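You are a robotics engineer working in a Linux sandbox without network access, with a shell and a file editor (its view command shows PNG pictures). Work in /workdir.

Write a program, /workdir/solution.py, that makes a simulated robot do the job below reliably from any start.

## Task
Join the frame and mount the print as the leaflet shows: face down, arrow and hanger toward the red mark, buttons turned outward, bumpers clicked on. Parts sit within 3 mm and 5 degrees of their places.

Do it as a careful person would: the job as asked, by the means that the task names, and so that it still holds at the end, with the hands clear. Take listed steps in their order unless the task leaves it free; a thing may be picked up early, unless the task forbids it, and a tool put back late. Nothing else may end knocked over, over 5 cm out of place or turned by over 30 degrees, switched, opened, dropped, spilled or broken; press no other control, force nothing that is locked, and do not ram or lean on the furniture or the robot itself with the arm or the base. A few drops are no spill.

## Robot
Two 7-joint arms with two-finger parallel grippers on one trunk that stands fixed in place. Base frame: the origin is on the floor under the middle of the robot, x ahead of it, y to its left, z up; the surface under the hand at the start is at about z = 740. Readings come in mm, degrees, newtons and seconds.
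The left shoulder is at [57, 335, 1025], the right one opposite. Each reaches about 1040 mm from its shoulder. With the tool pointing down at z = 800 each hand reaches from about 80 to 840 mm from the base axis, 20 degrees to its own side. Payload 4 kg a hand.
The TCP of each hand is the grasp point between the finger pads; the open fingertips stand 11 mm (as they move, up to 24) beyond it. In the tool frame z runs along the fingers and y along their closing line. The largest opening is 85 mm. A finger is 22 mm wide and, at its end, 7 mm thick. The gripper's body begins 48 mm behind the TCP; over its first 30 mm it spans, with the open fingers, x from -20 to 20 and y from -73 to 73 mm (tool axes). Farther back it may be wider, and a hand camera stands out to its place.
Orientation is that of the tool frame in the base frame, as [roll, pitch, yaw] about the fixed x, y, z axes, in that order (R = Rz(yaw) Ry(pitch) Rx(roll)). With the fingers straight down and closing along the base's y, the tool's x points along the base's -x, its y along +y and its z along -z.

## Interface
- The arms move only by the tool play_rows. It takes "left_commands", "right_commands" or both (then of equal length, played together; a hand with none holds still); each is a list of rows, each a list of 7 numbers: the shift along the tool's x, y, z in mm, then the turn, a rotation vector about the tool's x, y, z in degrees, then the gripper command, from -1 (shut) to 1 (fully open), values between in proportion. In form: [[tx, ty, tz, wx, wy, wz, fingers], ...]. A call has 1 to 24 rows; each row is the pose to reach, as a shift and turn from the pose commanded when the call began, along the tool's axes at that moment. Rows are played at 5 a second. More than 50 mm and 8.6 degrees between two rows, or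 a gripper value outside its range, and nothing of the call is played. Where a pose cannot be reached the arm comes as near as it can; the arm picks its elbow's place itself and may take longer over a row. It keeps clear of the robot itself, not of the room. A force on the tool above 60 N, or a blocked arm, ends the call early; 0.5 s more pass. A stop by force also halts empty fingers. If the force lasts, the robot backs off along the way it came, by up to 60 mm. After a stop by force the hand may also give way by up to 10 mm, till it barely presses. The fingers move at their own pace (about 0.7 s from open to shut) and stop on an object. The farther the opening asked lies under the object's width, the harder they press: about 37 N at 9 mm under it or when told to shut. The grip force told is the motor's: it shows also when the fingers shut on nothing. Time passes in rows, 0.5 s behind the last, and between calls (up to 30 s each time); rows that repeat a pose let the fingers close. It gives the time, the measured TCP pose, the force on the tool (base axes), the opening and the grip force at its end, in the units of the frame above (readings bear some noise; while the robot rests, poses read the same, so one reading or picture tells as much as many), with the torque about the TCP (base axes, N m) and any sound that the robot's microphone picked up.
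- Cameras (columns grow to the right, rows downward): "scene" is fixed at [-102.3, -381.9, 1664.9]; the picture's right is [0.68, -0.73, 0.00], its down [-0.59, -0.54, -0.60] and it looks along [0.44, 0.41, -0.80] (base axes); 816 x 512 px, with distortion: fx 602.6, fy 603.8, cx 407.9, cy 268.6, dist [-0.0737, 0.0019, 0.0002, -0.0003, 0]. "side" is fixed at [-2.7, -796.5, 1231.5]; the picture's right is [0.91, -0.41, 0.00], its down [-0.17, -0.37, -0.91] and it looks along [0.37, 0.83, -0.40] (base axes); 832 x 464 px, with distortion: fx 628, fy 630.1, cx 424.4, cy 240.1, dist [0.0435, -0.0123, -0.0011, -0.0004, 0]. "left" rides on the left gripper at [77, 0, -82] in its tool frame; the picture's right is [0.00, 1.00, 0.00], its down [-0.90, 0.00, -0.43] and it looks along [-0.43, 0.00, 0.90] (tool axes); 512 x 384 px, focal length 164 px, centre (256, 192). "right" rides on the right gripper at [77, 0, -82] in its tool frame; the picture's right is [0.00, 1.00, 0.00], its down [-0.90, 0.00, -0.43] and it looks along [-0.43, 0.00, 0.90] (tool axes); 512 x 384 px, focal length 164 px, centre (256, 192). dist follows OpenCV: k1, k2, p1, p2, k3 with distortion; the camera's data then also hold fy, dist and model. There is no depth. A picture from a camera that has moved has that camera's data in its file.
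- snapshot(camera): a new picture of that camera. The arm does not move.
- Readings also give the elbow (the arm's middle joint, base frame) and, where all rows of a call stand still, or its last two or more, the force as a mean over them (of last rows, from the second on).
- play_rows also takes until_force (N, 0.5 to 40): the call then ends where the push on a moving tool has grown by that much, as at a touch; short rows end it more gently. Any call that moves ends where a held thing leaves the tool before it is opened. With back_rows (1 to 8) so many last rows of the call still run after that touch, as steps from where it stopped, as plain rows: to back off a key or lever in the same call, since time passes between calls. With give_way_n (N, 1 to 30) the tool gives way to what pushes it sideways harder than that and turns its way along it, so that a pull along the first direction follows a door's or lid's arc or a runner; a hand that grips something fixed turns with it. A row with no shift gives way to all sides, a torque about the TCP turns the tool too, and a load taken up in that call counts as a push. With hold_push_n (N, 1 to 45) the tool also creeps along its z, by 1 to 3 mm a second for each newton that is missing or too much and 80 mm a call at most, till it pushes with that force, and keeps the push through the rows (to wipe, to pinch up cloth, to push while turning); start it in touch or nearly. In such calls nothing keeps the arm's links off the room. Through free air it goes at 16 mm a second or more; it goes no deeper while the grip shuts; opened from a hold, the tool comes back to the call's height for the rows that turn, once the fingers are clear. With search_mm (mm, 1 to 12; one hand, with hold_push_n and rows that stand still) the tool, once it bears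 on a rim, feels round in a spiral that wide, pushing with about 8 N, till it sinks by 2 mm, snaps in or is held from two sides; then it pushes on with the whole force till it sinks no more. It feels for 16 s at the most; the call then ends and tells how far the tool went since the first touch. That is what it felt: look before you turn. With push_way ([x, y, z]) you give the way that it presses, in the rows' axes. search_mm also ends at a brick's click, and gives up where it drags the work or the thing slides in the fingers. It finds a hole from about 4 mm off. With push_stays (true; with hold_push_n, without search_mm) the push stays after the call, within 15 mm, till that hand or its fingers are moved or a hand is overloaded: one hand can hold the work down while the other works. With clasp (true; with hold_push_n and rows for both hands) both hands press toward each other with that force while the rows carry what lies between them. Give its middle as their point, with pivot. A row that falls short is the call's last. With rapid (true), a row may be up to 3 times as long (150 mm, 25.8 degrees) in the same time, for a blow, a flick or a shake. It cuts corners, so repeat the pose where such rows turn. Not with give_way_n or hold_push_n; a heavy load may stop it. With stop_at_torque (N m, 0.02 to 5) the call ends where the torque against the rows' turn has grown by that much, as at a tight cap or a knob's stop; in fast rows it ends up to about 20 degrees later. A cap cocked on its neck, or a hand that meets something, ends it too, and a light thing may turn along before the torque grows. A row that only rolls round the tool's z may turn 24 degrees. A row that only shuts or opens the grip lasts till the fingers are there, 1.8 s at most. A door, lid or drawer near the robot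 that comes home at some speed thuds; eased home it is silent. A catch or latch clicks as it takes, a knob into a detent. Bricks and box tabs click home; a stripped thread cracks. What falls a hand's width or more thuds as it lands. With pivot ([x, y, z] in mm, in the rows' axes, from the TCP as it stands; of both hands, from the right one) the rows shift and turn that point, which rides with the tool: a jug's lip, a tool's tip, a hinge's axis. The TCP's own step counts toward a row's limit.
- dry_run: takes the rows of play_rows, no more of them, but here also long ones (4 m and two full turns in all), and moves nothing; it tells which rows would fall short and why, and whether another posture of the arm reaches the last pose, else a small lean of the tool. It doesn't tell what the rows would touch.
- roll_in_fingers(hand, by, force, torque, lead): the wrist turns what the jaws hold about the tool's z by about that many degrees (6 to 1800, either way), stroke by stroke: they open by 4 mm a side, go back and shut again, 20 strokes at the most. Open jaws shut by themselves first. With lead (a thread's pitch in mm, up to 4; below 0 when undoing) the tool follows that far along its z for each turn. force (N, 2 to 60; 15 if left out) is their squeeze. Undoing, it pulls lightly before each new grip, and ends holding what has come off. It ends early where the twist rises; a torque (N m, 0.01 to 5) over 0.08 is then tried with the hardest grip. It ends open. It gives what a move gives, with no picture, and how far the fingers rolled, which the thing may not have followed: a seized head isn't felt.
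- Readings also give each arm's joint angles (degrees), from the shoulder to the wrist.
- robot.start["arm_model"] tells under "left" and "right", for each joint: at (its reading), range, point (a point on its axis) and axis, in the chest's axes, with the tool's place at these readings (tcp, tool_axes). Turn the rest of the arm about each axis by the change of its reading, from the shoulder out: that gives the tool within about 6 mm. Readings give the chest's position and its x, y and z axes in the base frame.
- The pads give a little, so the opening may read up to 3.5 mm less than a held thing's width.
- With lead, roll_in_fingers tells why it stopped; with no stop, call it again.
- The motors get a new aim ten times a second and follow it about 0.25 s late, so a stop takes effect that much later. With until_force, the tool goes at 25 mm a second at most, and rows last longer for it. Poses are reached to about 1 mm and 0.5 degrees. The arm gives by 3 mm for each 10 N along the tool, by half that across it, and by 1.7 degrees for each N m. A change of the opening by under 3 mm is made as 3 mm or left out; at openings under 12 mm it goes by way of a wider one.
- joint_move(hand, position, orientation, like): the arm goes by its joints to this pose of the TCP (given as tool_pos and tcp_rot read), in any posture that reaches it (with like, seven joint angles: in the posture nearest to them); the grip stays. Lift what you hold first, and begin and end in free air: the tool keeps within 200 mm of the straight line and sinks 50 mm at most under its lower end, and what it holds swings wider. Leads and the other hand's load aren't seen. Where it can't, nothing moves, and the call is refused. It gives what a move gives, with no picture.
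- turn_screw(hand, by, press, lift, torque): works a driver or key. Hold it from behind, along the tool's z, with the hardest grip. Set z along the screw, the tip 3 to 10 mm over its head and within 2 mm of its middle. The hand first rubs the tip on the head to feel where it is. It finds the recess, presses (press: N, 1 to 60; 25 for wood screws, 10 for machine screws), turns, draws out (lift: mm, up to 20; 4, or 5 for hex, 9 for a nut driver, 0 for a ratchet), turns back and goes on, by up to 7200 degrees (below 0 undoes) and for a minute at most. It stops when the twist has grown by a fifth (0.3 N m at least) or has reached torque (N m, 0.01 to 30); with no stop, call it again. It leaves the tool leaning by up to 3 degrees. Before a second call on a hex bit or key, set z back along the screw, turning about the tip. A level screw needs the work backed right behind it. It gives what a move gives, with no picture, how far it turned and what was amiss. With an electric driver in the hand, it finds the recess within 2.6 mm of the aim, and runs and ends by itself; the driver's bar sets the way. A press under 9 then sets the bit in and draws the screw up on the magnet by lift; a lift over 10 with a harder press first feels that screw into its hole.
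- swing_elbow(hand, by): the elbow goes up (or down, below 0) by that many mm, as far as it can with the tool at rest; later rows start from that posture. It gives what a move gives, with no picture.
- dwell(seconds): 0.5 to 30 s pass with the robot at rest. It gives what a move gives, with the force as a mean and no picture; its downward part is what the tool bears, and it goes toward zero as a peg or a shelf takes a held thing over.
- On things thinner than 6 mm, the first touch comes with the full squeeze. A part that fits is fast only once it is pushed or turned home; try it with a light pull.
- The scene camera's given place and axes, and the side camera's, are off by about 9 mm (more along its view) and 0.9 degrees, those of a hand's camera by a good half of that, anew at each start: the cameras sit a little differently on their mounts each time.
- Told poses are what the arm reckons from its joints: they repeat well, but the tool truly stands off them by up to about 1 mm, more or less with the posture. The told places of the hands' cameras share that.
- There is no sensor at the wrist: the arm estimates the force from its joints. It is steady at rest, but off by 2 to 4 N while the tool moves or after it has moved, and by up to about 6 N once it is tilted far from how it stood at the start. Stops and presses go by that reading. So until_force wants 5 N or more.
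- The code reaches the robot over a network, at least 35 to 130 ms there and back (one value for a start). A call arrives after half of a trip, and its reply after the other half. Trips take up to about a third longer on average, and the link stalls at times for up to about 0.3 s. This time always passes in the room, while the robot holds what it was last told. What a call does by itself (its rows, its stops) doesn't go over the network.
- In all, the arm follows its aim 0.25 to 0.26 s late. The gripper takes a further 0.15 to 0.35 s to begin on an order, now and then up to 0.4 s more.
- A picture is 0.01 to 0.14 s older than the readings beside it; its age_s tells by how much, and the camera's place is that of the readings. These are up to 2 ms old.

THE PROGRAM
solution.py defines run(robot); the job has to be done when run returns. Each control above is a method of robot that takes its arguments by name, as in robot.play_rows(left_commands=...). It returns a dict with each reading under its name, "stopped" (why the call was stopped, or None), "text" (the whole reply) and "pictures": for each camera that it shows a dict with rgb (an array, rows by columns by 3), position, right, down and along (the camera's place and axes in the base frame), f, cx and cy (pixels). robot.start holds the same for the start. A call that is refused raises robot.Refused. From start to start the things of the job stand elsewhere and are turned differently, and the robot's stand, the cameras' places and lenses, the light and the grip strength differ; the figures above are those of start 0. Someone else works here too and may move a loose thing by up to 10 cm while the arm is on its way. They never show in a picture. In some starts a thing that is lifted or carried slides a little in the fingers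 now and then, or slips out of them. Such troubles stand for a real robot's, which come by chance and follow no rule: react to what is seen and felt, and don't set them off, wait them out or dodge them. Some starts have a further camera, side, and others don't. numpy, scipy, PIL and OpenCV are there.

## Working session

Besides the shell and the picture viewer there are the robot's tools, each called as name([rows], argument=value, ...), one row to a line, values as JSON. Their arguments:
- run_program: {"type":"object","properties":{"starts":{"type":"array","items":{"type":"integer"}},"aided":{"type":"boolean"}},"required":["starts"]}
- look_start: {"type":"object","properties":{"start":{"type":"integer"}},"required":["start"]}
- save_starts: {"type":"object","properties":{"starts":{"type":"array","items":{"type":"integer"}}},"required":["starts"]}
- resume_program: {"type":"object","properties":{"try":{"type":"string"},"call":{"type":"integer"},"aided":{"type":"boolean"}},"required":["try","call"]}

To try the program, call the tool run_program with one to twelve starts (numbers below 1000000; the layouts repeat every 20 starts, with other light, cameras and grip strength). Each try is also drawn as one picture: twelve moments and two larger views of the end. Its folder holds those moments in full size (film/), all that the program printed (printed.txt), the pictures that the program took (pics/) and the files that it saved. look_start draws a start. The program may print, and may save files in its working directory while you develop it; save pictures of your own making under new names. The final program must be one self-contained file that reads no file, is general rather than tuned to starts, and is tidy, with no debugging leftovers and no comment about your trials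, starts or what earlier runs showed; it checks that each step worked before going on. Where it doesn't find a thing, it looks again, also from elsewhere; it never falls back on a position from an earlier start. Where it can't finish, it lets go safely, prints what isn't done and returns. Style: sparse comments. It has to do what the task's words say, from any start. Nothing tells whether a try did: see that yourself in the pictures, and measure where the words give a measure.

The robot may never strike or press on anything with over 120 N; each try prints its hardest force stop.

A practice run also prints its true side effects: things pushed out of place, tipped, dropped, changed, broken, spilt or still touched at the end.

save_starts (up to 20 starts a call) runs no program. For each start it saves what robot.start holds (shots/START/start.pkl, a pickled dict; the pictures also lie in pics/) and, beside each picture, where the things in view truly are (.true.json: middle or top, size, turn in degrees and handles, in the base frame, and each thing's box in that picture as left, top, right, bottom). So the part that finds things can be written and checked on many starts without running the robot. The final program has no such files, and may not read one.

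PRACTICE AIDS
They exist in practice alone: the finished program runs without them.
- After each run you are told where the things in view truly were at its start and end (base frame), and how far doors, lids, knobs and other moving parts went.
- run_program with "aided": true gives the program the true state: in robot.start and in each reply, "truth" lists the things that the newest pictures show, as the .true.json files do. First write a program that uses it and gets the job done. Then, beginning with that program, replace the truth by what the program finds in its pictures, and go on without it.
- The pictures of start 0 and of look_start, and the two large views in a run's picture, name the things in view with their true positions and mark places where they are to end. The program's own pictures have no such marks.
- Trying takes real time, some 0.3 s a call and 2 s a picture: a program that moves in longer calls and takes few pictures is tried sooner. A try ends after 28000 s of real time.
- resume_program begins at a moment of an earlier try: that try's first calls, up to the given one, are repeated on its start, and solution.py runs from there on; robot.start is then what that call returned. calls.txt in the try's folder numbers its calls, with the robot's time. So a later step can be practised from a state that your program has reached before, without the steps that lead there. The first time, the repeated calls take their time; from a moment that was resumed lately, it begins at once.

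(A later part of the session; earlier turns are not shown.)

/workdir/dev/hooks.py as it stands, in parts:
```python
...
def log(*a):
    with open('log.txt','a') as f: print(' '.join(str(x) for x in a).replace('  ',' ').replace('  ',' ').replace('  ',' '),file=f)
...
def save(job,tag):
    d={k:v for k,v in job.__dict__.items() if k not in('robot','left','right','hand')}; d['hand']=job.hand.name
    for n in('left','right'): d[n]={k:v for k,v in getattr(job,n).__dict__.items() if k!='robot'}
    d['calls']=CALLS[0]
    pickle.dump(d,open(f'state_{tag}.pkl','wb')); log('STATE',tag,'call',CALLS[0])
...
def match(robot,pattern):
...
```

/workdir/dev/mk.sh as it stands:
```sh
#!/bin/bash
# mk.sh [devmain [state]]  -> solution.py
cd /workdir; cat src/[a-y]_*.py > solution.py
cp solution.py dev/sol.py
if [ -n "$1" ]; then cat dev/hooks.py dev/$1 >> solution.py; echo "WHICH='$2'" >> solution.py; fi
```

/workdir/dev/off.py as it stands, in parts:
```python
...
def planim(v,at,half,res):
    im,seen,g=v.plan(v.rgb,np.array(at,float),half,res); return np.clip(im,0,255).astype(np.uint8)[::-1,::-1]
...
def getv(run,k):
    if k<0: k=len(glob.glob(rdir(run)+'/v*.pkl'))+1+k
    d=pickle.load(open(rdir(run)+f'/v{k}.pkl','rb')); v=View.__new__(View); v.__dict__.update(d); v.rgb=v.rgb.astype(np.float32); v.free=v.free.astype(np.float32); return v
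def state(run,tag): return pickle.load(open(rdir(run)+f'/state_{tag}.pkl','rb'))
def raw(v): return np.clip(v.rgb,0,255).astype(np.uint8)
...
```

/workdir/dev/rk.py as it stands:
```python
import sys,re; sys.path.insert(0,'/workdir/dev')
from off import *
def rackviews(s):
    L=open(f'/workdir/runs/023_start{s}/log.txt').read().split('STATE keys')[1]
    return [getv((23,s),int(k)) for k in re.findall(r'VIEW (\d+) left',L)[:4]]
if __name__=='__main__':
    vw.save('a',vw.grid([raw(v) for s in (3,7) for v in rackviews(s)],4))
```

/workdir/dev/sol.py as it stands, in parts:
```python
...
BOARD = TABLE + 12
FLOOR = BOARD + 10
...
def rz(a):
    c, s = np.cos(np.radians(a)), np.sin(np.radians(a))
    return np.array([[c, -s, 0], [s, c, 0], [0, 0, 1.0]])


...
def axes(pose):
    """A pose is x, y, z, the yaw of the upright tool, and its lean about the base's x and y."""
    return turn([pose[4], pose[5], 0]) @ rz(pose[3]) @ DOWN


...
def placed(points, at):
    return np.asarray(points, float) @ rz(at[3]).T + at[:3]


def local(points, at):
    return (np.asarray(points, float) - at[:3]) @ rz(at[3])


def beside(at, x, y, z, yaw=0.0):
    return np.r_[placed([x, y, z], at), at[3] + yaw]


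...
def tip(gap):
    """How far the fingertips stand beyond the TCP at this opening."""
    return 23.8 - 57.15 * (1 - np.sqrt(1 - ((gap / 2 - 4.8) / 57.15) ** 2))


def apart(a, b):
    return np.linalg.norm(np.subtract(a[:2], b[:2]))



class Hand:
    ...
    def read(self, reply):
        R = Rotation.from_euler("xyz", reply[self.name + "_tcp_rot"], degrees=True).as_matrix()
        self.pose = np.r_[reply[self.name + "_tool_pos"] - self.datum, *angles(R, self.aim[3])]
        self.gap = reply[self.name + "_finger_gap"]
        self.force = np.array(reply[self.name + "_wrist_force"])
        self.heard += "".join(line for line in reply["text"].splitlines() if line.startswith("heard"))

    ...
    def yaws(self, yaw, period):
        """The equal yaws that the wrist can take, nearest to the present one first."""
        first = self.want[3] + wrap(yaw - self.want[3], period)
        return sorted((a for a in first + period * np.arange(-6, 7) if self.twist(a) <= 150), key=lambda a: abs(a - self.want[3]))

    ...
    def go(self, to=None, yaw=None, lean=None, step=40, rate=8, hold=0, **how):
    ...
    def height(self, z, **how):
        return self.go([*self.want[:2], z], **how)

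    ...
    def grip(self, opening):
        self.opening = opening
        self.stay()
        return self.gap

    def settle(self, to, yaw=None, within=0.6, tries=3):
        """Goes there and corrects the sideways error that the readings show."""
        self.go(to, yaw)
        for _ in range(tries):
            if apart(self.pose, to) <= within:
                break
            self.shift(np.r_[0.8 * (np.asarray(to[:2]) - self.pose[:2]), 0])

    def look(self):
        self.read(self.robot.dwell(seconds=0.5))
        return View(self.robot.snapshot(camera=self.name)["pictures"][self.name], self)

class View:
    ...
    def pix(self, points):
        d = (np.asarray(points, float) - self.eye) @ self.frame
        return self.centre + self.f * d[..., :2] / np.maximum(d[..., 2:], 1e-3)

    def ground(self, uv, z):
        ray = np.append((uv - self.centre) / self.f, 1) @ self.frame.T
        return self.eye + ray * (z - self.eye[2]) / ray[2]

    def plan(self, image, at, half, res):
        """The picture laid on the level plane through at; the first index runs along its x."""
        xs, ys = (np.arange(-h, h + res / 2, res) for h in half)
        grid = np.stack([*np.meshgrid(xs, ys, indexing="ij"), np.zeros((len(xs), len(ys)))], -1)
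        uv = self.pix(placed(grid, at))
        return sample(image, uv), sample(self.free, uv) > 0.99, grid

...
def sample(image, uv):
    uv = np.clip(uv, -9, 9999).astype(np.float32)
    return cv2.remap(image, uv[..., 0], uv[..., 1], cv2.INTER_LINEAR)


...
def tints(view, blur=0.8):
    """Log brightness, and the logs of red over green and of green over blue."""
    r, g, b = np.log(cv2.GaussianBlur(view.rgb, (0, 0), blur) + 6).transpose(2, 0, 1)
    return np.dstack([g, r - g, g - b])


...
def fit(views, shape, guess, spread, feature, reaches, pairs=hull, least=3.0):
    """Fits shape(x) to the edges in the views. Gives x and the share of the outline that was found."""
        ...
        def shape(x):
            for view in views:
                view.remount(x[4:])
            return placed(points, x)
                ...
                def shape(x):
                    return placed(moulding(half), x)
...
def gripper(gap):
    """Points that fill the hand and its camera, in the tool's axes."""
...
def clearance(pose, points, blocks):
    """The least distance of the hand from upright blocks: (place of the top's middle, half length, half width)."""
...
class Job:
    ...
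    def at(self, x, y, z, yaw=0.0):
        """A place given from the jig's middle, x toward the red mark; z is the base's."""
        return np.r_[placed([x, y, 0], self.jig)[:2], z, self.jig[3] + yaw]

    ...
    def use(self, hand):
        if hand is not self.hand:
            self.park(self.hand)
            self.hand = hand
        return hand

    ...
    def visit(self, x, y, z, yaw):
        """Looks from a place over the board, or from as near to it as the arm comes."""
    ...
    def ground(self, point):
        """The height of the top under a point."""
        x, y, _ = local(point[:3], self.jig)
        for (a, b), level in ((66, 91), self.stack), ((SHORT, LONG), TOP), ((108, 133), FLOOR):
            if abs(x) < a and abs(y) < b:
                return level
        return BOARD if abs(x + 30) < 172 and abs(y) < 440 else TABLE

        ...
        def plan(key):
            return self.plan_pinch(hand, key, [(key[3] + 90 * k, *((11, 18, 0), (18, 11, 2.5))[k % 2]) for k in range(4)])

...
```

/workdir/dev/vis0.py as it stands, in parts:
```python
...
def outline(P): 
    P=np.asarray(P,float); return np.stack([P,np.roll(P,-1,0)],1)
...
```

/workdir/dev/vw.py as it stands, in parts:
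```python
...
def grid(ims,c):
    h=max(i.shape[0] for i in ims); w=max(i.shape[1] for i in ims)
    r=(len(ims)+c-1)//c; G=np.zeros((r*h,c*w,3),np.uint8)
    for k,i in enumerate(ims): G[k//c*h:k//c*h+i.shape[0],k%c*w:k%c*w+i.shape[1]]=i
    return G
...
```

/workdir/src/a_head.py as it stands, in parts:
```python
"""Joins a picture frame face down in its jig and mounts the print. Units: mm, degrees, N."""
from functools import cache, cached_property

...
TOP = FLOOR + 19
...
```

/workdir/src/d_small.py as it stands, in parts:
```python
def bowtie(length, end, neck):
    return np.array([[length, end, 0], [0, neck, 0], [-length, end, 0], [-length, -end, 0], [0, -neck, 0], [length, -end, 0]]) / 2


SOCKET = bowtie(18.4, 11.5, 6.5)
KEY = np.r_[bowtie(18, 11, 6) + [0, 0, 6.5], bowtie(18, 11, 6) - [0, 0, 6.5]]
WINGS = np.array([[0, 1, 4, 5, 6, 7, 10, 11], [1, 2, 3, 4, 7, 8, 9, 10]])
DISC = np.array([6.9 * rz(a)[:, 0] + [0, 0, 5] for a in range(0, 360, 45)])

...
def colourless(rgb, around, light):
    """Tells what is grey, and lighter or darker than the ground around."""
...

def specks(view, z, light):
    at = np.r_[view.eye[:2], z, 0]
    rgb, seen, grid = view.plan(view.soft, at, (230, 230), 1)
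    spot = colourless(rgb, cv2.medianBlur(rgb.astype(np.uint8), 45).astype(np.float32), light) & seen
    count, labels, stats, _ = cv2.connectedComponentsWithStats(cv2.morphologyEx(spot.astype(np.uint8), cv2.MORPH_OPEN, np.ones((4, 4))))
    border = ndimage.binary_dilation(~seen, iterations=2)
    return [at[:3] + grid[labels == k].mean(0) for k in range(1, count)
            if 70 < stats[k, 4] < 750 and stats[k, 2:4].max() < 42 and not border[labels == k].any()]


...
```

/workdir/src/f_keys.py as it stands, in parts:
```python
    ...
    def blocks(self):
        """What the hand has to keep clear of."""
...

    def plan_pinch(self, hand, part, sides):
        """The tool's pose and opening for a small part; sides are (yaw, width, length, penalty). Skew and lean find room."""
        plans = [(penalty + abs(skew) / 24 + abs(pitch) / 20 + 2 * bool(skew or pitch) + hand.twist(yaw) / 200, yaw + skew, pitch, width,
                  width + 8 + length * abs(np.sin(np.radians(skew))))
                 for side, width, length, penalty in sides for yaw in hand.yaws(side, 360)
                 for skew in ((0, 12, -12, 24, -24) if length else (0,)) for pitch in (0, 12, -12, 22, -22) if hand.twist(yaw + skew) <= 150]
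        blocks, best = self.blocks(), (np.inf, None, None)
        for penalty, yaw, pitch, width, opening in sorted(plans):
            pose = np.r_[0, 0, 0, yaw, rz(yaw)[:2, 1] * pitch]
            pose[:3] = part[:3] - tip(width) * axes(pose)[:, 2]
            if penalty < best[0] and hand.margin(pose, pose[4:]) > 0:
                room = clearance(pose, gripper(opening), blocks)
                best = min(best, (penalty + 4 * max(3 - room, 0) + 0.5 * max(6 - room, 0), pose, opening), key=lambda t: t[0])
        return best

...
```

View /workdir/view/a.png

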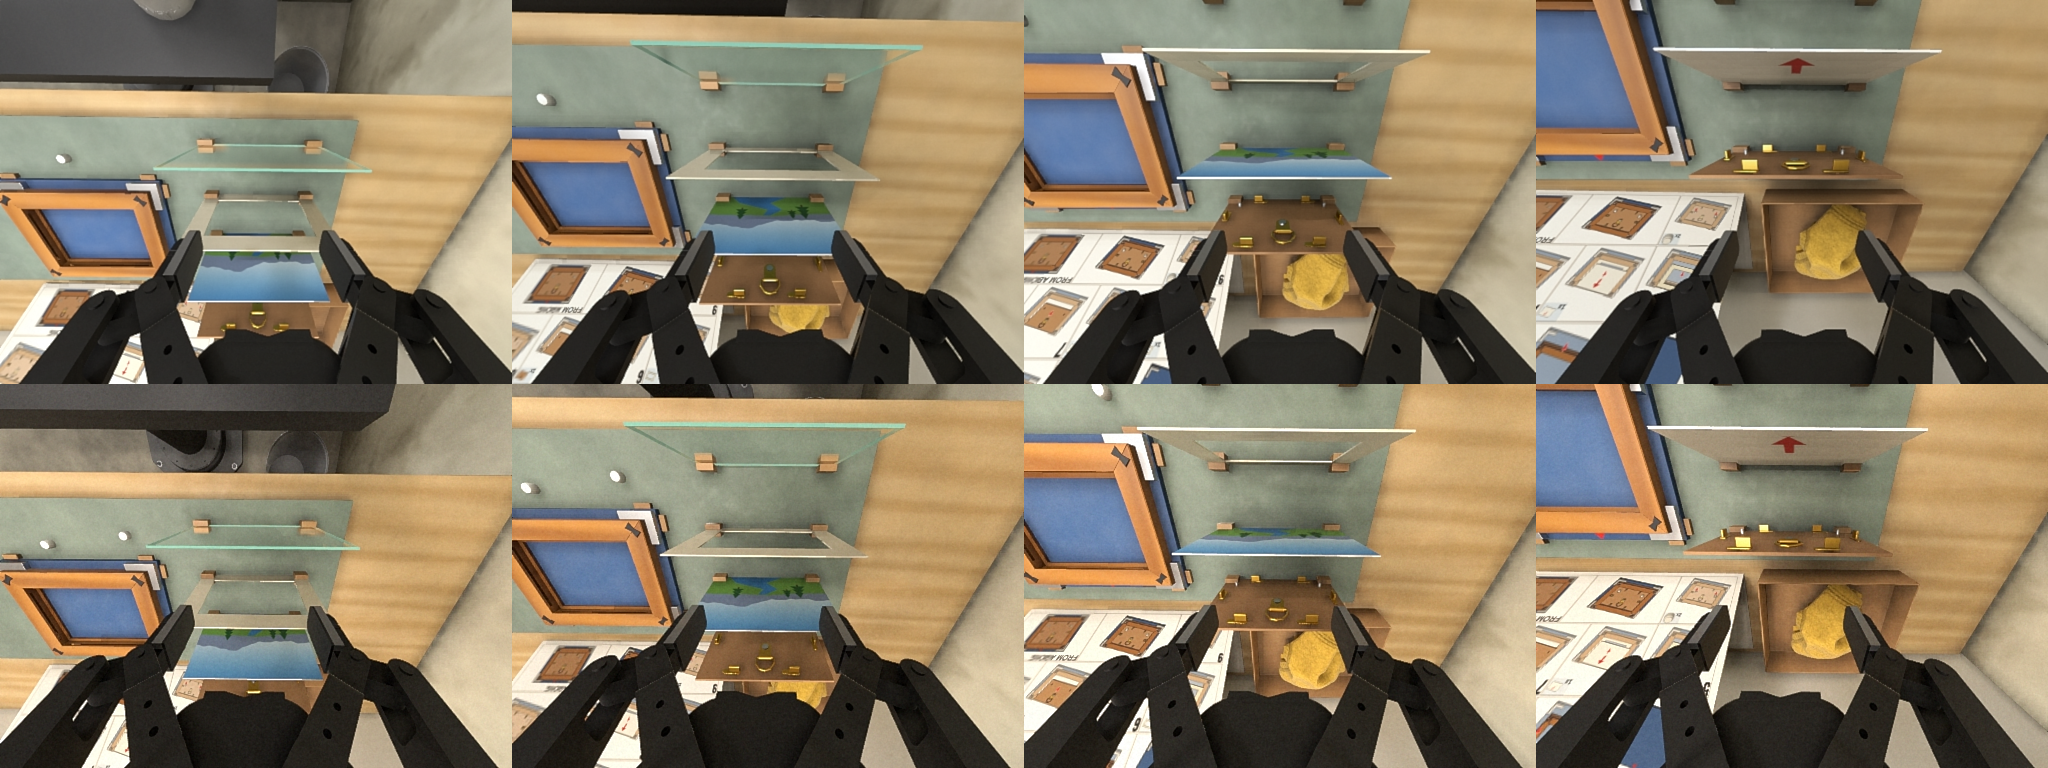

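```bash
cd /workdir/dev; ./mk.sh; cat > /tmp/a.py <<'E'
import sys,re; sys.path.insert(0,'/workdir/dev')
from rk import *
ims=[]
for s in (3,7,1):
    J=state((23,s),'keys')['jig']; at=np.r_[placed([-30,295,0],J)[:2],882,J[3]]
    for v in rackviews(s):
        ims.append(planim(v,at,(180,130),0.75))
vw.save('a',vw.grid(ims,6))
E
python /tmp/a.py
```

```text
(no output)
```

View /workdir/view/a.png

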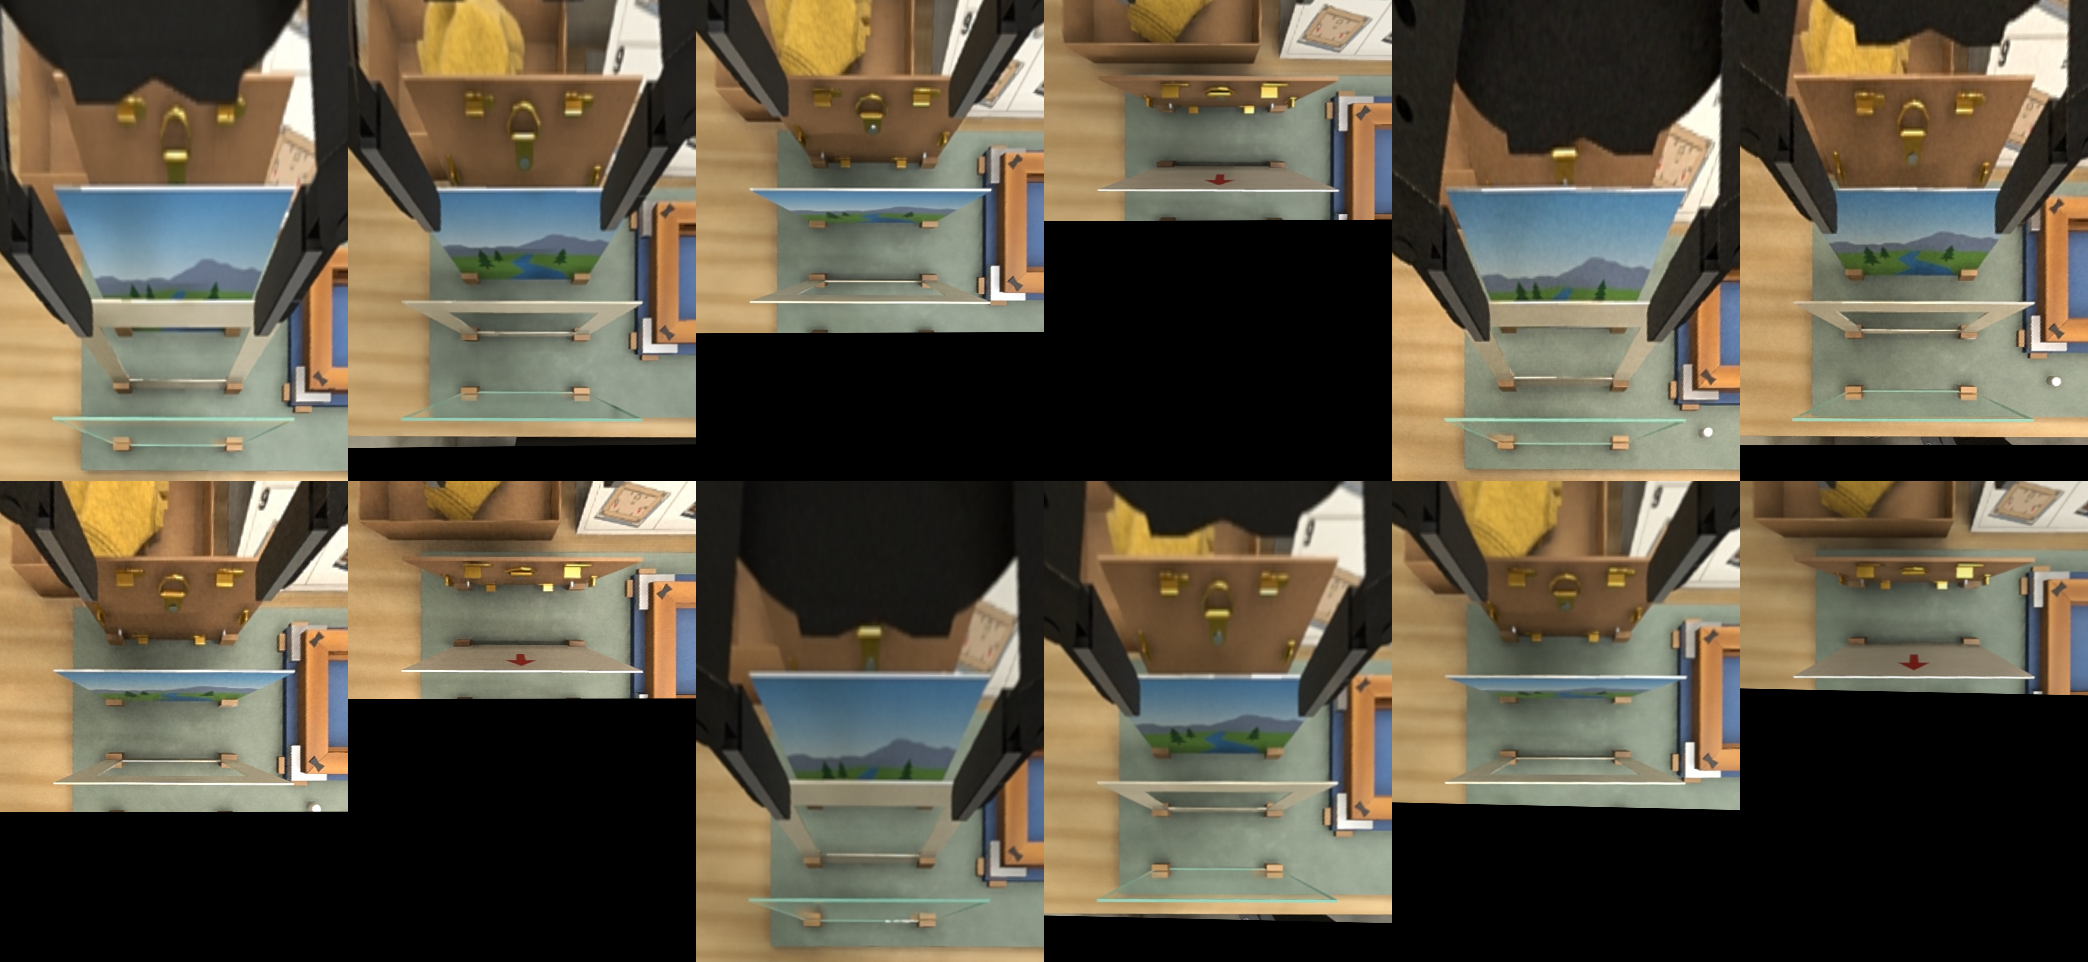

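```bash
cd /workdir; cat > src/d_sheet.py <<'E'


def outline_strength(view, a, b):
    """For lines from a to b: the sum of the colour steps across them, and the count of the points seen."""
    ends = view.pix(np.stack([a, b], -2))
    way = ends[..., 1:, :] - ends[..., :1, :]
    uv = ends[..., :1, :] + np.linspace(0.05, 0.95, 24)[:, None] * way
    across = 0.8 * way[..., ::-1] * [1, -1] / np.linalg.norm(way, axis=-1, keepdims=True)
    left, right = (sample(view.soft, (uv + k * across).reshape(-1, 24, 2)) for k in (1, -1))
    step = np.abs(left - right).sum(-1).reshape(uv.shape[:-1])
    seen = sample(view.free, uv.reshape(-1, 24, 2)).reshape(step.shape)
    return np.array([(seen * step / (step + 25)).sum(-1), seen.sum(-1)])


def find_sheets(views, jig):
    """Where sheets stand upright on the board's left end: x and y from the jig, best first."""
    def strength(xs, ys):
        feet = np.stack(np.broadcast_arrays(xs[:, None], ys, BOARD - jig[2]), -1)
        corners = [placed(feet + [0, y, z], jig) for y, z in ((-90, 30), (-90, 130), (90, 130), (90, 30))]
        sides = [sum(outline_strength(view, a, b) for view in views) for a, b in zip(corners, corners[1:])]
        return np.prod([total / (count + 12) for total, count in sides], 0) ** (1 / 3)

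    xs, ys = np.arange(-200, 135, 1.5), np.arange(225, 360, 1.5)
    scores, out = strength(xs, ys), []
    for _ in range(4):
        i, j = np.unravel_index(scores.argmax(), scores.shape)
        fine = np.arange(-4, 4.1, 0.5)
        weight = strength(xs[i] + fine, ys[j] + fine) ** 8
        out.append((*(np.r_[xs[i], ys[j]] + [weight.sum(1) @ fine, weight.sum(0) @ fine] / weight.sum()), scores[i, j]))
        scores[np.abs(xs - xs[i]) < 35] = 0
    return out
E
cd dev; ./mk.sh; cat > /tmp/a.py <<'E'
import sys,re; sys.path.insert(0,'/workdir/dev')
from rk import *
for s in (0,1,2,3,7,8,10,13,16):
    J=state((23,s),'keys')['jig']; t=time.time()
    print(s,np.array(sorted(find_sheets(rackviews(s),J))).ravel(),round(time.time()-t,1))
E
python /tmp/a.py
```

```text
0 [-164.34  295.82    0.48  -77.4   295.18    0.48    7.33  295.15    0.54   91.77  295.49    0.45] 0.6
1 [-164.45  295.79    0.45  -76.92  295.49    0.48    3.9   295.18    0.53   91.55  295.03    0.46] 0.5
2 [-165.12  295.45    0.48  -78.22  295.16    0.49    6.66  295.21    0.53   90.86  295.73    0.46] 0.5
3 [-164.2   295.86    0.48  -77.02  294.41    0.48    7.43  294.54    0.57   91.58  294.55    0.48] 0.5
7 [-164.75  296.66    0.47  -77.21  295.33    0.46    7.57  295.13    0.54   91.77  294.36    0.5 ] 0.5
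8 [-163.42  296.86    0.46  -76.35  294.53    0.5     8.23  293.59    0.49   92.48  294.15    0.42] 0.5
10 [-163.34  295.18    0.46  -76.13  294.78    0.5     8.7   295.29    0.52   93.11  295.3     0.45] 0.5
13 [-164.65  296.3     0.46  -77.63  295.37    0.44    7.09  295.36    0.53   91.17  295.6     0.47] 0.5
16 [-163.43  296.77    0.48  -76.48  294.97    0.49    8.38  295.2     0.51   93.    294.25    0.43] 0.5
```

```bash
cd /workdir; cat >> src/d_sheet.py <<'E'


def face(views, foot, side):
    """The tints of a standing sheet's face toward -x or +x, from the view that has it most squarely."""
    view = min(views, key=lambda v: abs(local(v.eye, foot)[0] - 70 * side))
    uv = view.pix(placed(np.stack(np.broadcast_arrays(0, np.arange(-80, 81)[:, None], np.arange(25, 126)), -1), foot))
    return sample(tints(view, 0.5), uv)[sample(view.free, uv) > 0.99]


def name_sheets(views, feet):
    """Acrylic, mount, print and back in this order, each with whether the face that has to lie up is toward +x."""
    def edge_tint(foot):
        view = min(views, key=lambda v: abs(local(v.eye, foot)[0]))
        strip = np.median(view.plan(tints(view, 0.5), foot + [0, 0, 130, 0], (4, 60), 0.5)[0], 1)
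        return strip[strip[:, 0].argmax(), 1]

    def reds(foot):
        return [np.sum((t[:, 1] > 0.7) & (t[:, 2] < 0.3)) for t in (face(views, foot, side) for side in (-1, 1))]

    def yellows(foot):
        return [np.sum((t[:, 1] < 0.35) & (t[:, 2] > 0.8)) for t in (face(views, foot, side) for side in (-1, 1))]

    acrylic, *cards, back = sorted(feet, key=edge_tint)
    mount, picture = sorted(cards, key=lambda foot: max(reds(foot)))
    log([(round(float(edge_tint(f)), 2), *map(int, reds(f)), *map(int, yellows(f))) for f in (acrylic, mount, picture, back)])
    return (acrylic, False), (mount, False), (picture, np.argmax(reds(picture))), (back, np.argmax(yellows(back)))
E
cd dev; ./mk.sh; cat > /tmp/a.py <<'E'
import sys,re; sys.path.insert(0,'/workdir/dev')
from rk import *
import sol; sol.log=print
for s in (0,1,2,3,7,8,10,13,16):
    J=state((23,s),'keys')['jig']; V=rackviews(s)
    feet=[np.r_[placed([x,y,0],J)[:2],BOARD,J[3]] for x,y,_ in find_sheets(V,J)]
    print(s,[(round(local(f[:3],J)[0]),int(t)) for f,t in name_sheets(V,feet)])
E
python /tmp/a.py
```

```text
[(-0.29, 0, 0, 0, 0), (-0.02, 0, 0, 0, 0), (-0.02, 0, 343, 0, 0), (0.22, 0, 0, 925, 925)]
0 [(-164, 0), (-77, 0), (7, 1), (92, 0)]
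[(-0.27, 0, 0, 0, 0), (0.03, 0, 0, 0, 0), (-0.03, 0, 442, 0, 0), (0.24, 0, 0, 1297, 1297)]
1 [(-164, 0), (-77, 0), (4, 1), (92, 0)]
[(-0.26, 0, 0, 0, 0), (0.04, 0, 0, 0, 0), (-0.01, 0, 312, 0, 0), (0.27, 0, 0, 1531, 1531)]
2 [(-165, 0), (-78, 0), (7, 1), (91, 0)]
[(-0.25, 0, 0, 0, 0), (0.0, 0, 0, 0, 0), (-0.01, 0, 336, 0, 0), (0.25, 0, 0, 1058, 1058)]
3 [(-164, 0), (-77, 0), (7, 1), (92, 0)]
[(-0.24, 0, 0, 0, 0), (0.0, 0, 0, 0, 0), (0.0, 0, 312, 0, 0), (0.27, 0, 0, 1076, 1076)]
7 [(-165, 0), (-77, 0), (8, 1), (92, 0)]
[(-0.28, 0, 0, 0, 0), (0.04, 0, 0, 0, 0), (0.0, 0, 320, 0, 0), (0.27, 0, 0, 1135, 1135)]
8 [(-163, 0), (-76, 0), (8, 1), (92, 0)]
[(-0.28, 0, 0, 0, 0), (-0.04, 0, 0, 0, 0), (-0.04, 0, 324, 0, 0), (0.2, 0, 0, 892, 892)]
10 [(-163, 0), (-76, 0), (9, 1), (93, 0)]
[(-0.28, 0, 0, 0, 0), (0.02, 0, 0, 0, 0), (-0.01, 0, 390, 0, 0), (0.25, 0, 0, 1135, 1135)]
13 [(-165, 0), (-78, 0), (7, 1), (91, 0)]
[(-0.31, 0, 0, 0, 0), (0.0, 0, 0, 0, 0), (-0.06, 0, 377, 0, 0), (0.2, 0, 0, 1119, 1119)]
16 [(-163, 0), (-76, 0), (8, 1), (93, 0)]
```

```bash
cd /workdir; python - <<'E'
p='src/d_sheet.py'; s=open(p).read()
s=s[:s.index("    def yellows(foot):")]+'''    acrylic, *cards, back = sorted(feet, key=edge_tint)
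    mount, picture = sorted(cards, key=lambda foot: max(reds(foot)))
    near = face(views, back, -1)
    bare = np.sum((near[:, 1] < 0.35) & (near[:, 2] > 0.8)) < 200
    return (acrylic, False), (mount, False), (picture, np.argmax(reds(picture)) == 1), (back, bare)
'''
open(p,'w').write(s)
p='src/f_keys.py'; s=open(p).read()
s=s.replace("def plan_pinch(self, hand, part, sides):","def plan_pinch(self, hand, part, sides, pitches=(0, 12, -12, 22, -22)):").replace("for pitch in (0, 12, -12, 22, -22) if","for pitch in pitches if")
open(p,'w').write(s)
E
cat > dev/tb1.py <<'E'
def tr(job,name):
    o=job.robot.snapshot(camera=job.hand.name)
    return [t for t in o.get('truth',[]) if name in t['name']]
def near(job,name,p):
    T=tr(job,name); t=min(T,key=lambda t:apart(t['centre'],p)); log('TRUE',t); return t
def travel(job,pose):
    hand=job.hand; pose=np.array(pose,float)
    hand.height(max(hand.want[2],835)); hand.go([*pose[:2],835],pose[3],pose[4:])
def pick(job,p,yaw,pitch,z,opening=28):
    hand=job.hand; hand.opening=opening
    pose=np.r_[0,0,0,yaw,rz(yaw)[:2,1]*pitch]; pose[:3]=np.r_[p[:2],z]-tip(14)*axes(pose)[:,2]
    travel(job,pose); hand.settle(pose[:3]+[0,0,18],yaw); hand.height(pose[2],step=4,until_force=7); log('gap',hand.grip(0)); hand.height(835)
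def put(job,spot,pitch,yaw):
    hand=job.hand
    pose=np.r_[0,0,0,yaw,rz(yaw)[:2,1]*pitch]; pose[:3]=spot[:3]-tip(14)*axes(pose)[:,2]
    travel(job,pose); hand.height(pose[2]+22); hand.height(pose[2],step=2,until_force=6); log('put',hand.pose[2]-pose[2])
    hand.grip(hand.gap+12); hand.height(835)
def views(job,name,p):
    hand=job.hand; hand.opening=85
    hand.go([*hand.want[:2],850],lean=(0,0))
    hand.go([*p[:2],880],-90); t=near(job,name,p); p=np.array(t['centre'],float)
    for yaw,d in (-90,77),(-180,77),(-180,20),(-225,120):
        hand.go(beside(np.r_[p[:2],823,yaw],d,0,0),yaw,(0,0)); hand.look()
    return t
def run(robot):
    job=match(robot,'023_*/state_mould'); hand=job.use(job.right)
    hand.opening=85; job.visit(-60,0,905,0)
    K=[t for t in tr(job,'key')]; B=tr(job,'bumper'); log(K,B)
    K.sort(key=lambda t:-clearance(np.r_[t['centre'][:2],782,t['yaw'],0,0],gripper(30),job.blocks())); B.sort(key=lambda t:t['centre'][1])
    def y(a,per=180): return min(hand.yaws(a,per),key=hand.twist)
    k=K[0]; pick(job,k['centre'],y(k['yaw']+90),-25,BOARD+6); put(job,job.at(0,30,FLOOR),50,-180); t=views(job,'key',job.at(0,30,0))
    pick(job,t['centre'],-180,-25,FLOOR+5.5); put(job,job.at(0,30,FLOOR),50,-180); t=views(job,'key',job.at(0,30,0))
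    pick(job,t['centre'],y(t['yaw']),-25,FLOOR+6); put(job,job.at(0,30,FLOOR),50,-180); t=views(job,'key',job.at(0,30,0))
    b=B[0]; pick(job,b['centre'],-180,-25,BOARD+5.5); put(job,job.at(0,-30,FLOOR),50,-180); t=views(job,'bumper',job.at(0,-30,0))
    for _ in range(3):
        pick(job,t['centre'],-180,-25,FLOOR+5.5); put(job,job.at(0,-30,FLOOR),50,-180); t=views(job,'bumper',job.at(0,-30,0))
E
dev/mk.sh tb1.py; grep "STATE mould" runs/023_start{7,1}/log.txt
```

```text
runs/023_start7/log.txt:STATE mould call 153
runs/023_start1/log.txt:STATE mould call 167
```

resume_program(try="023_start7", call=153, aided=true)

```text
start 7: the program ran to its end; ended at 459 s after 195 calls; force stops 0; side effects: none; picture: runs/030_start7/film.png
truly, at the start (base frame, mm): long moulding middle [577.0, -335.0, 761.0], turned 78.0 degrees; long moulding middle [405.0, -300.0, 761.0], turned -90.0 degrees; short moulding middle [485.0, -300.0, 761.0], turned -90.0 degrees; short moulding middle [295.0, -332.0, 761.0], turned -122.0 degrees; butterfly key middle [301.0, 0.0, 758.0], turned -33.0 degrees; butterfly key middle [328.0, -100.0, 758.0], turned 79.0 degrees; butterfly key middle [338.0, 26.0, 758.0], turned -93.0 degrees; butterfly key middle [302.0, -130.0, 758.0], turned -90.0 degrees; acrylic sheet middle [302.0, 295.0, 817.0], turned -90.0 degrees; large window mount middle [388.0, 295.0, 817.0], turned -90.0 degrees; river print middle [473.0, 295.0, 817.0], turned 90.0 degrees; buttoned back middle [557.0, 295.0, 817.0], turned -90.0 degrees; wall bumper middle [318.0, 90.0, 757.0], turned -122.0 degrees; wall bumper middle [333.0, -40.0, 757.0], turned 20.0 degrees; upper right frame button middle [554.0, 253.0, 871.0], turned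 to -0.0 degrees (shut 90.0, open 0.0); right frame button middle [555.0, 216.0, 815.0], turned to 0.0 degrees (shut 90.0, open 0.0)
truly, at the end (base frame, mm): long moulding middle [544.0, 1.0, 771.0], turned 90.0 degrees; long moulding middle [390.0, 0.0, 771.0], turned -90.0 degrees; short moulding middle [467.0, 102.0, 771.0], turned -180.0 degrees; short moulding middle [467.0, -101.0, 771.0], turned 0.0 degrees; butterfly key middle [463.0, 29.0, 771.0], turned -159.0 degrees; butterfly key middle [328.0, -100.0, 758.0], turned 79.0 degrees; butterfly key middle [338.0, 26.0, 758.0], turned -93.0 degrees; butterfly key middle [302.0, -130.0, 758.0], turned -90.0 degrees; acrylic sheet middle [302.0, 295.0, 817.0], turned -90.0 degrees; large window mount middle [388.0, 295.0, 817.0], turned -90.0 degrees; river print middle [473.0, 295.0, 817.0], turned 90.0 degrees; buttoned back middle [557.0, 295.0, 817.0], turned -90.0 degrees; wall bumper middle [318.0, 90.0, 757.0], turned -122.0 degrees; wall bumper middle [463.0, -30.0, 767.0], turned 18.0 degrees; joining board middle [437.0, 0.0, 755.0], turned -90.0 degrees; joining jig middle [467.0, 0.0, 761.0], turned -90.0 degrees
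truly, parts that move: upper right frame button turns from 90 (shut) to 0 (open) degrees: -0 at the start, -0 to -0 on the way, -0 at the end; right frame button turns from 90 (shut) to 0 (open) degrees: 0 at the start, 0 to 0 on the way, 0 at the end; upper left frame button turns from 90 (shut) to 0 (open) degrees: -0 at the start, -0 to -0 on the way, -0 at the end; left frame button turns from 90 (shut) to 0 (open) degrees: 0 at the start, 0 to 0 on the way, 0 at the end
```

```bash
cd /workdir; grep -E "^(TRUE|gap|put|!!)" runs/030_start7/log.txt | sed "s/'box.*//; s/'size[^]]*]//" | cut -c1-170; grep -c "out of reach" runs/030_start7/log.txt; cat > /tmp/a.py <<'E'
import sys,re; sys.path.insert(0,'/workdir/dev')
from off import *
L=open('/workdir/runs/030_start7/log.txt').read().split('\n'); ims=[]; t=None
for l in L:
    if l.startswith('TRUE'): t=eval(l[5:])
    if l.startswith('VIEW') and t:
        v=getv((30,7),int(l.split()[1])); u=v.pix(t['centre']).astype(int)
        ims.append(vw.up(raw(v)[max(u[1]-20,0):u[1]+20,u[0]-20:u[0]+20],5))
vw.save('a',vw.grid([ims[4*j+i] for i in range(4) for j in range(7)],7))
E
python /tmp/a.py
```

```text
gap 18.0
put 8.726952081936247
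TRUE {'name': 'butterfly key', 'centre': [465.0, 30.0, 767.0], , 'yaw': -91.0, 'tilt': 90, 'foot_top_z': [762.0, 773.0]}
gap 18.0
put 8.626952081936224
TRUE {'name': 'butterfly key', 'centre': [465.0, 29.0, 768.0], , 'yaw': -90.0, 'tilt': 180, 'foot_top_z': [762.0, 775.0]}
gap 10.8
put 9.82695208193627
TRUE {'name': 'butterfly key', 'centre': [463.0, 29.0, 771.0], , 'yaw': -158.0, 'tilt': 90, 'foot_top_z': [762.0, 780.0]}
gap 13.7
put 8.82695208193627
TRUE {'name': 'wall bumper', 'centre': [465.0, -32.0, 769.0], , 'yaw': 90.0, 'tilt': 90, 'foot_top_z': [760.0, 777.0]}
gap 13.7
put 8.926952081936292
TRUE {'name': 'wall bumper', 'centre': [463.0, -31.0, 767.0], , 'yaw': 162.0, 'tilt': 180, 'foot_top_z': [762.0, 773.0]}
gap 13.2
put 8.726952081936247
TRUE {'name': 'wall bumper', 'centre': [465.0, -31.0, 769.0], , 'yaw': 92.0, 'tilt': 90, 'foot_top_z': [760.0, 777.0]}
gap 13.7
put 8.82695208193627
TRUE {'name': 'wall bumper', 'centre': [463.0, -30.0, 767.0], , 'yaw': 18.0, 'tilt': 0, 'foot_top_z': [762.0, 773.0]}
0
```

View /workdir/view/a.png

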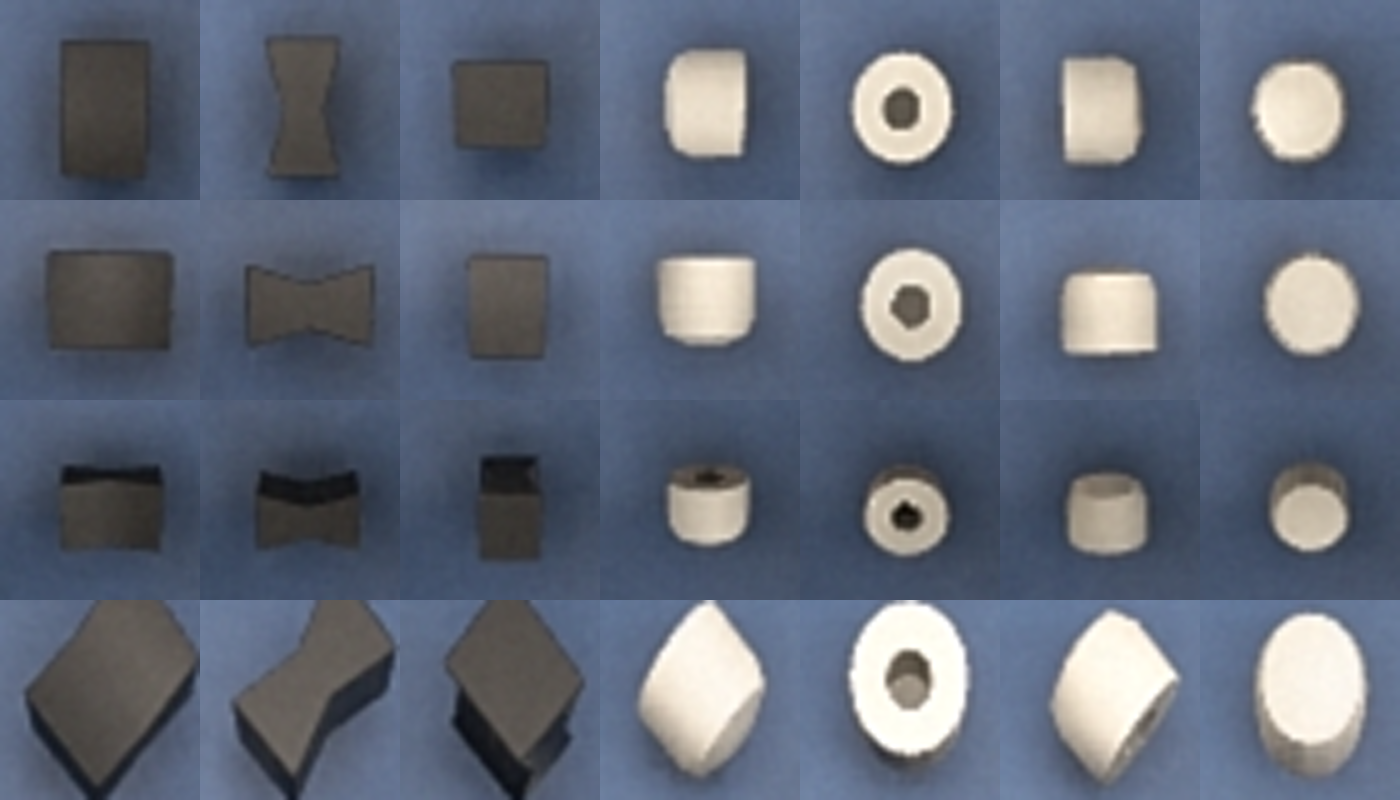

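```bash
cd /workdir; python - <<'E'
p='src/d_small.py'; s=open(p).read()
a=s.index("def specks("); b=s.index("BLADE =")
s=s[:a]+'''def specks(view, light):
    """The pixels of small grey spots, each with the share of even ground round it."""
    at = np.r_[view.eye[:2], FLOOR, 0]
    rgb, seen, grid = view.plan(view.soft, at, (230, 230), 1)
    spot = colourless(rgb, cv2.medianBlur(rgb.astype(np.uint8), 45).astype(np.float32), light) & seen
    count, labels, stats, _ = cv2.connectedComponentsWithStats(cv2.morphologyEx(spot.astype(np.uint8), cv2.MORPH_OPEN, np.ones((4, 4))))
    border = ndimage.binary_dilation(~seen, iterations=2)
    for k in range(1, count):
        if 60 < stats[k, 4] < 900 and stats[k, 2:4].max() < 45 and not border[labels == k].any():
            away = cv2.distanceTransform(np.uint8(labels != k), cv2.DIST_L2, 3)
            ring = rgb[(away > 4) & (away < 8) & seen]
            tint = ring / (ring.sum(1, keepdims=True) + 1)
            even = (np.abs(tint - np.median(tint, 0)).sum(1) < 0.1) & ~colourless(ring, np.median(ring, 0), light)
            yield view.pix(at[:3] + grid[labels == k].mean(0)), even.mean()


def fit_key(view, foot):
    return fit([view], lambda x: placed(KEY, x), foot, [3, 3, 0, 15], dark, (4, 2.5, 2), wings, 2.0)


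def fit_bumper(view, foot):
    return fit([view], lambda x: placed(DISC, x), foot, [3, 3, 0, 0], pale, (5, 3, 2))


# A way to lie: the outline from above and its height, the extent along x and y, the period in yaw, the fingertips' height.
Lie = namedtuple("Lie", "outline level length width period tips")
Kind = namedtuple("Kind", "name light refit lies")
KEYS = Kind("key", False, fit_key, (
    Lie(lambda x, y: (abs(x) < 9) & (abs(y) < 3 + 0.28 * abs(x)), 13, 18, 11, 180, 6.5),
    Lie(lambda x, y: (abs(x) < 6.5) & (abs(y) < 9), 11, 13, 18, 180, 4),
    Lie(lambda x, y: (abs(x) < 6.5) & (abs(y) < 5.5), 18, 13, 11, 180, 6.5)))
BUMPERS = Kind("bumper", True, fit_bumper, (
    Lie(lambda x, y: np.hypot(x, y) < 6.3, 11, 0, 14, 15, 2),
    Lie(lambda x, y: abs(np.hypot(x, y) - 4.7) < 2.3, 11, 0, 14, 15, 2),
    Lie(lambda x, y: (abs(x) < 5.5) & (abs(y) < np.minimum(6.7, 9.5 + 0.9 * x)), 8, 11, 14, 360, 3)))


def match_lie(view, foot, kind):
    """Tells from straight above how a small part lies: the match's score, the part's foot and the lie."""
    image, tries = (pale if kind.light else dark)(view), []
    for lie in kind.lies:
        model = cv2.GaussianBlur(np.float32(lie.outline(*np.mgrid[-48:49, -48:49] / 4)), (0, 0), 2)
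        for yaw in range(0, lie.period, 4):
            at = np.r_[foot[:3], yaw]
            scores = cv2.matchTemplate(view.plan(image, at + [0, 0, lie.level, 0], (21, 21), 0.25)[0], model, cv2.TM_CCOEFF_NORMED)
            x, y = np.array(np.unravel_index(scores.argmax(), scores.shape)) / 4 - 9
            tries.append((scores.max(), beside(at, x, y, 0), lie))
    return max(tries, key=lambda t: t[0])


'''+s[b:]
s=s.replace("KEY = np.r_[bowtie(18, 11, 6) + [0, 0, 6.5], bowtie(18, 11, 6) - [0, 0, 6.5]]","KEY = np.r_[bowtie(18, 11, 6) + [0, 0, 13], bowtie(18, 11, 6)]").replace("+ [0, 0, 5] for a in","+ [0, 0, 10.5] for a in")
open(p,'w').write(s)
p='src/a_head.py'; s=open(p).read()
s=s.replace("from functools import","from collections import namedtuple\nfrom functools import")
open(p,'w').write(s)
E
cd dev; ./mk.sh; cat > /tmp/a.py <<'E'
import sys,re; sys.path.insert(0,'/workdir/dev')
from off import *
L=open('/workdir/runs/030_start7/log.txt').read().split('\n'); t=None; n=0
for l in L:
    if l.startswith('TRUE'): t=eval(l[5:]); n=0; print(t['name'],t['centre'],t['yaw'],t['tilt'])
    if l.startswith('VIEW') and t:
        n+=1
        if n>2: continue
        v=getv((30,7),int(l.split()[1])); kind=KEYS if 'key' in t['name'] else BUMPERS
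        foot=np.r_[t['centre'][:2],FLOOR]+[2,-3,0]
        sc,p,lie=match_lie(v,foot,kind)
        alt=[match_lie(v,foot,kind._replace(lies=(q,)))[0] for q in kind.lies]
        print('  ',kind.lies.index(lie),p,np.array(alt),[(v.ground(u,FLOOR+8)[:2].round(),round(e,2)) for u,e in specks(v,kind.light) if apart(v.ground(u,FLOOR+8),foot)<12])
ims=[]
for s in (0,1,3,7,8,13):
    st=state((23,s),'keys'); J=st['jig']
    Lg=open(f'/workdir/runs/023_start{s}/log.txt').read()
    k0=int(re.findall(r'VIEW (\d+)',Lg.split('STATE mould')[1])[0]); k1=int(re.findall(r'VIEW (\d+) right',Lg.split('STATE keys')[1])[0])
    for k in k0,k1:
        v=getv((23,s),k)
        for i,j in (1,1),(-1,-1):
            im=planim(v,np.r_[placed([81.1*i,106.1*j,0],J)[:2],TOP,-45],(18,18),0.25); ims.append(im)
vw.save('a',vw.grid(ims,12))
E
python /tmp/a.py; grep -h ^stands ../runs/023_start{0,1,2,3}/log.txt | cut -c8-12 | tr '\n' ' '
```

```text
butterfly key [465.0, 30.0, 767.0] -91.0 90
   1 [465.5  28.5 762.    0. ] [0.64 0.77 0.69] [(array([467.,  31.]), np.float64(1.0))]
   1 [464.5  29.  762.    0. ] [0.71 0.81 0.65] [(array([466.,  30.]), np.float64(1.0))]
butterfly key [465.0, 29.0, 768.0] -90.0 180
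   1 [466.5  24.5 762.    0. ] [0.7  0.81 0.73] [(array([467.,  30.]), np.float64(1.0))]
   1 [463.    28.25 762.     0.  ] [0.74 0.83 0.68] [(array([465.,  29.]), np.float64(1.0))]
butterfly key [463.0, 29.0, 771.0] -158.0 90
   1 [464.32  28.02 762.    88.  ] [0.63 0.82 0.77] [(array([464.,  30.]), np.float64(1.0))]
   1 [460.66  28.6  762.    92.  ] [0.65 0.82 0.79] [(array([463.,  30.]), np.float64(1.0))]
wall bumper [465.0, -32.0, 769.0] 90.0 90
   2 [465.25 -32.5  762.     0.  ] [0.93 0.84 0.96] [(array([466., -31.]), np.float64(1.0))]
   2 [465.75 -32.5  762.     0.  ] [0.93 0.81 0.96] [(array([467., -32.]), np.float64(1.0))]
wall bumper [463.0, -31.0, 767.0] 162.0 180
   1 [462.56 -31.41 762.     4.  ] [0.73 0.96 0.74] [(array([464., -31.]), np.float64(1.0))]
   1 [462.88 -31.52 762.     8.  ] [0.75 0.95 0.75] [(array([464., -31.]), np.float64(1.0))]
wall bumper [465.0, -31.0, 769.0] 92.0 90
   2 [464.   -31.75 762.   180.  ] [0.91 0.81 0.96] [(array([465., -31.]), np.float64(1.0))]
   2 [464.   -31.75 762.   180.  ] [0.91 0.79 0.96] [(array([465., -31.]), np.float64(1.0))]
wall bumper [463.0, -30.0, 767.0] 18.0 0
   0 [462.21 -31.12 762.     8.  ] [0.97 0.86 0.93] [(array([463., -30.]), np.float64(1.0))]
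   0 [462.52 -30.97 762.    12.  ] [0.98 0.87 0.93] [(array([463., -30.]), np.float64(1.0))]
1.100 1.0 1.100 1.0 0.800 0.899 1.200 0.899 0.700 0.700 0.700 0.800 0.699 0.799 0.700 0.799 0.5 0.599 
```

```bash
cd /workdir; python - <<'E'
p='src/d_small.py'; s=open(p).read()
a=s.index("def match_lie("); b=s.index("BLADE =")
s=s[:a]+'''def match_lie(view, foot, kind):
    """Tells from straight above how a small part lies: the match's score, the part's foot and the lie."""
    def crisp(image):
        return cv2.GaussianBlur(image, (0, 0), 2) - cv2.GaussianBlur(image, (0, 0), 6)

    image, tries = (pale if kind.light else dark)(view), []
    for lie in kind.lies:
        model = crisp(np.float32(lie.outline(*np.mgrid[-48:49, -48:49] / 4)))
        for yaw in range(0, lie.period, 4):
            at = np.r_[foot[:3], yaw]
            scores = cv2.matchTemplate(crisp(view.plan(image, at + [0, 0, lie.level, 0], (21, 21), 0.25)[0]), model, cv2.TM_CCOEFF_NORMED)
            x, y = np.array(np.unravel_index(scores.argmax(), scores.shape)) / 4 - 9
            tries.append((scores.max(), beside(at, x, y, 0), lie))
    return max(tries, key=lambda t: t[0])


'''+s[b:]
open(p,'w').write(s)
E
cd dev; ./mk.sh; python /tmp/a.py | cut -c1-70
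```

```text
butterfly key [465.0, 30.0, 767.0] -91.0 90
   1 [464.75  29.25 762.     0.  ] [0.42 0.7  0.55] [(array([467.,  31
   1 [465.25  29.25 762.     0.  ] [0.46 0.79 0.59] [(array([466.,  30
butterfly key [465.0, 29.0, 768.0] -90.0 180
   2 [465.18  31.34 762.    96.  ] [0.41 0.36 0.48] [(array([467.,  30
   0 [464.67  28.17 762.    92.  ] [0.54 0.37 0.49] [(array([465.,  29
butterfly key [463.0, 29.0, 771.0] -158.0 90
   2 [462.25  28.75 762.     0.  ] [0.38 0.59 0.66] [(array([464.,  30
   2 [462.5  28.5 762.    0. ] [0.34 0.53 0.71] [(array([463.,  30.]),
wall bumper [465.0, -32.0, 769.0] 90.0 90
   2 [465.25 -32.5  762.     0.  ] [0.62 0.59 0.84] [(array([466., -31
   2 [465.5 -32.5 762.    0. ] [0.61 0.53 0.88] [(array([467., -32.]),
wall bumper [463.0, -31.0, 767.0] 162.0 180
   1 [462.64 -31.56 762.     8.  ] [0.42 0.92 0.49] [(array([464., -31
   1 [462.88 -31.52 762.     8.  ] [0.4  0.91 0.48] [(array([464., -31
wall bumper [465.0, -31.0, 769.0] 92.0 90
   2 [464.25 -31.75 762.   180.  ] [0.55 0.52 0.89] [(array([465., -31
   2 [464.   -31.75 762.   180.  ] [0.5  0.44 0.9 ] [(array([465., -31
wall bumper [463.0, -30.0, 767.0] 18.0 0
   0 [462.37 -31.18 762.     4.  ] [0.92 0.73 0.67] [(array([463., -30
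   0 [462.5 -31.  762.    0. ] [0.92 0.75 0.66] [(array([463., -30.]),
```

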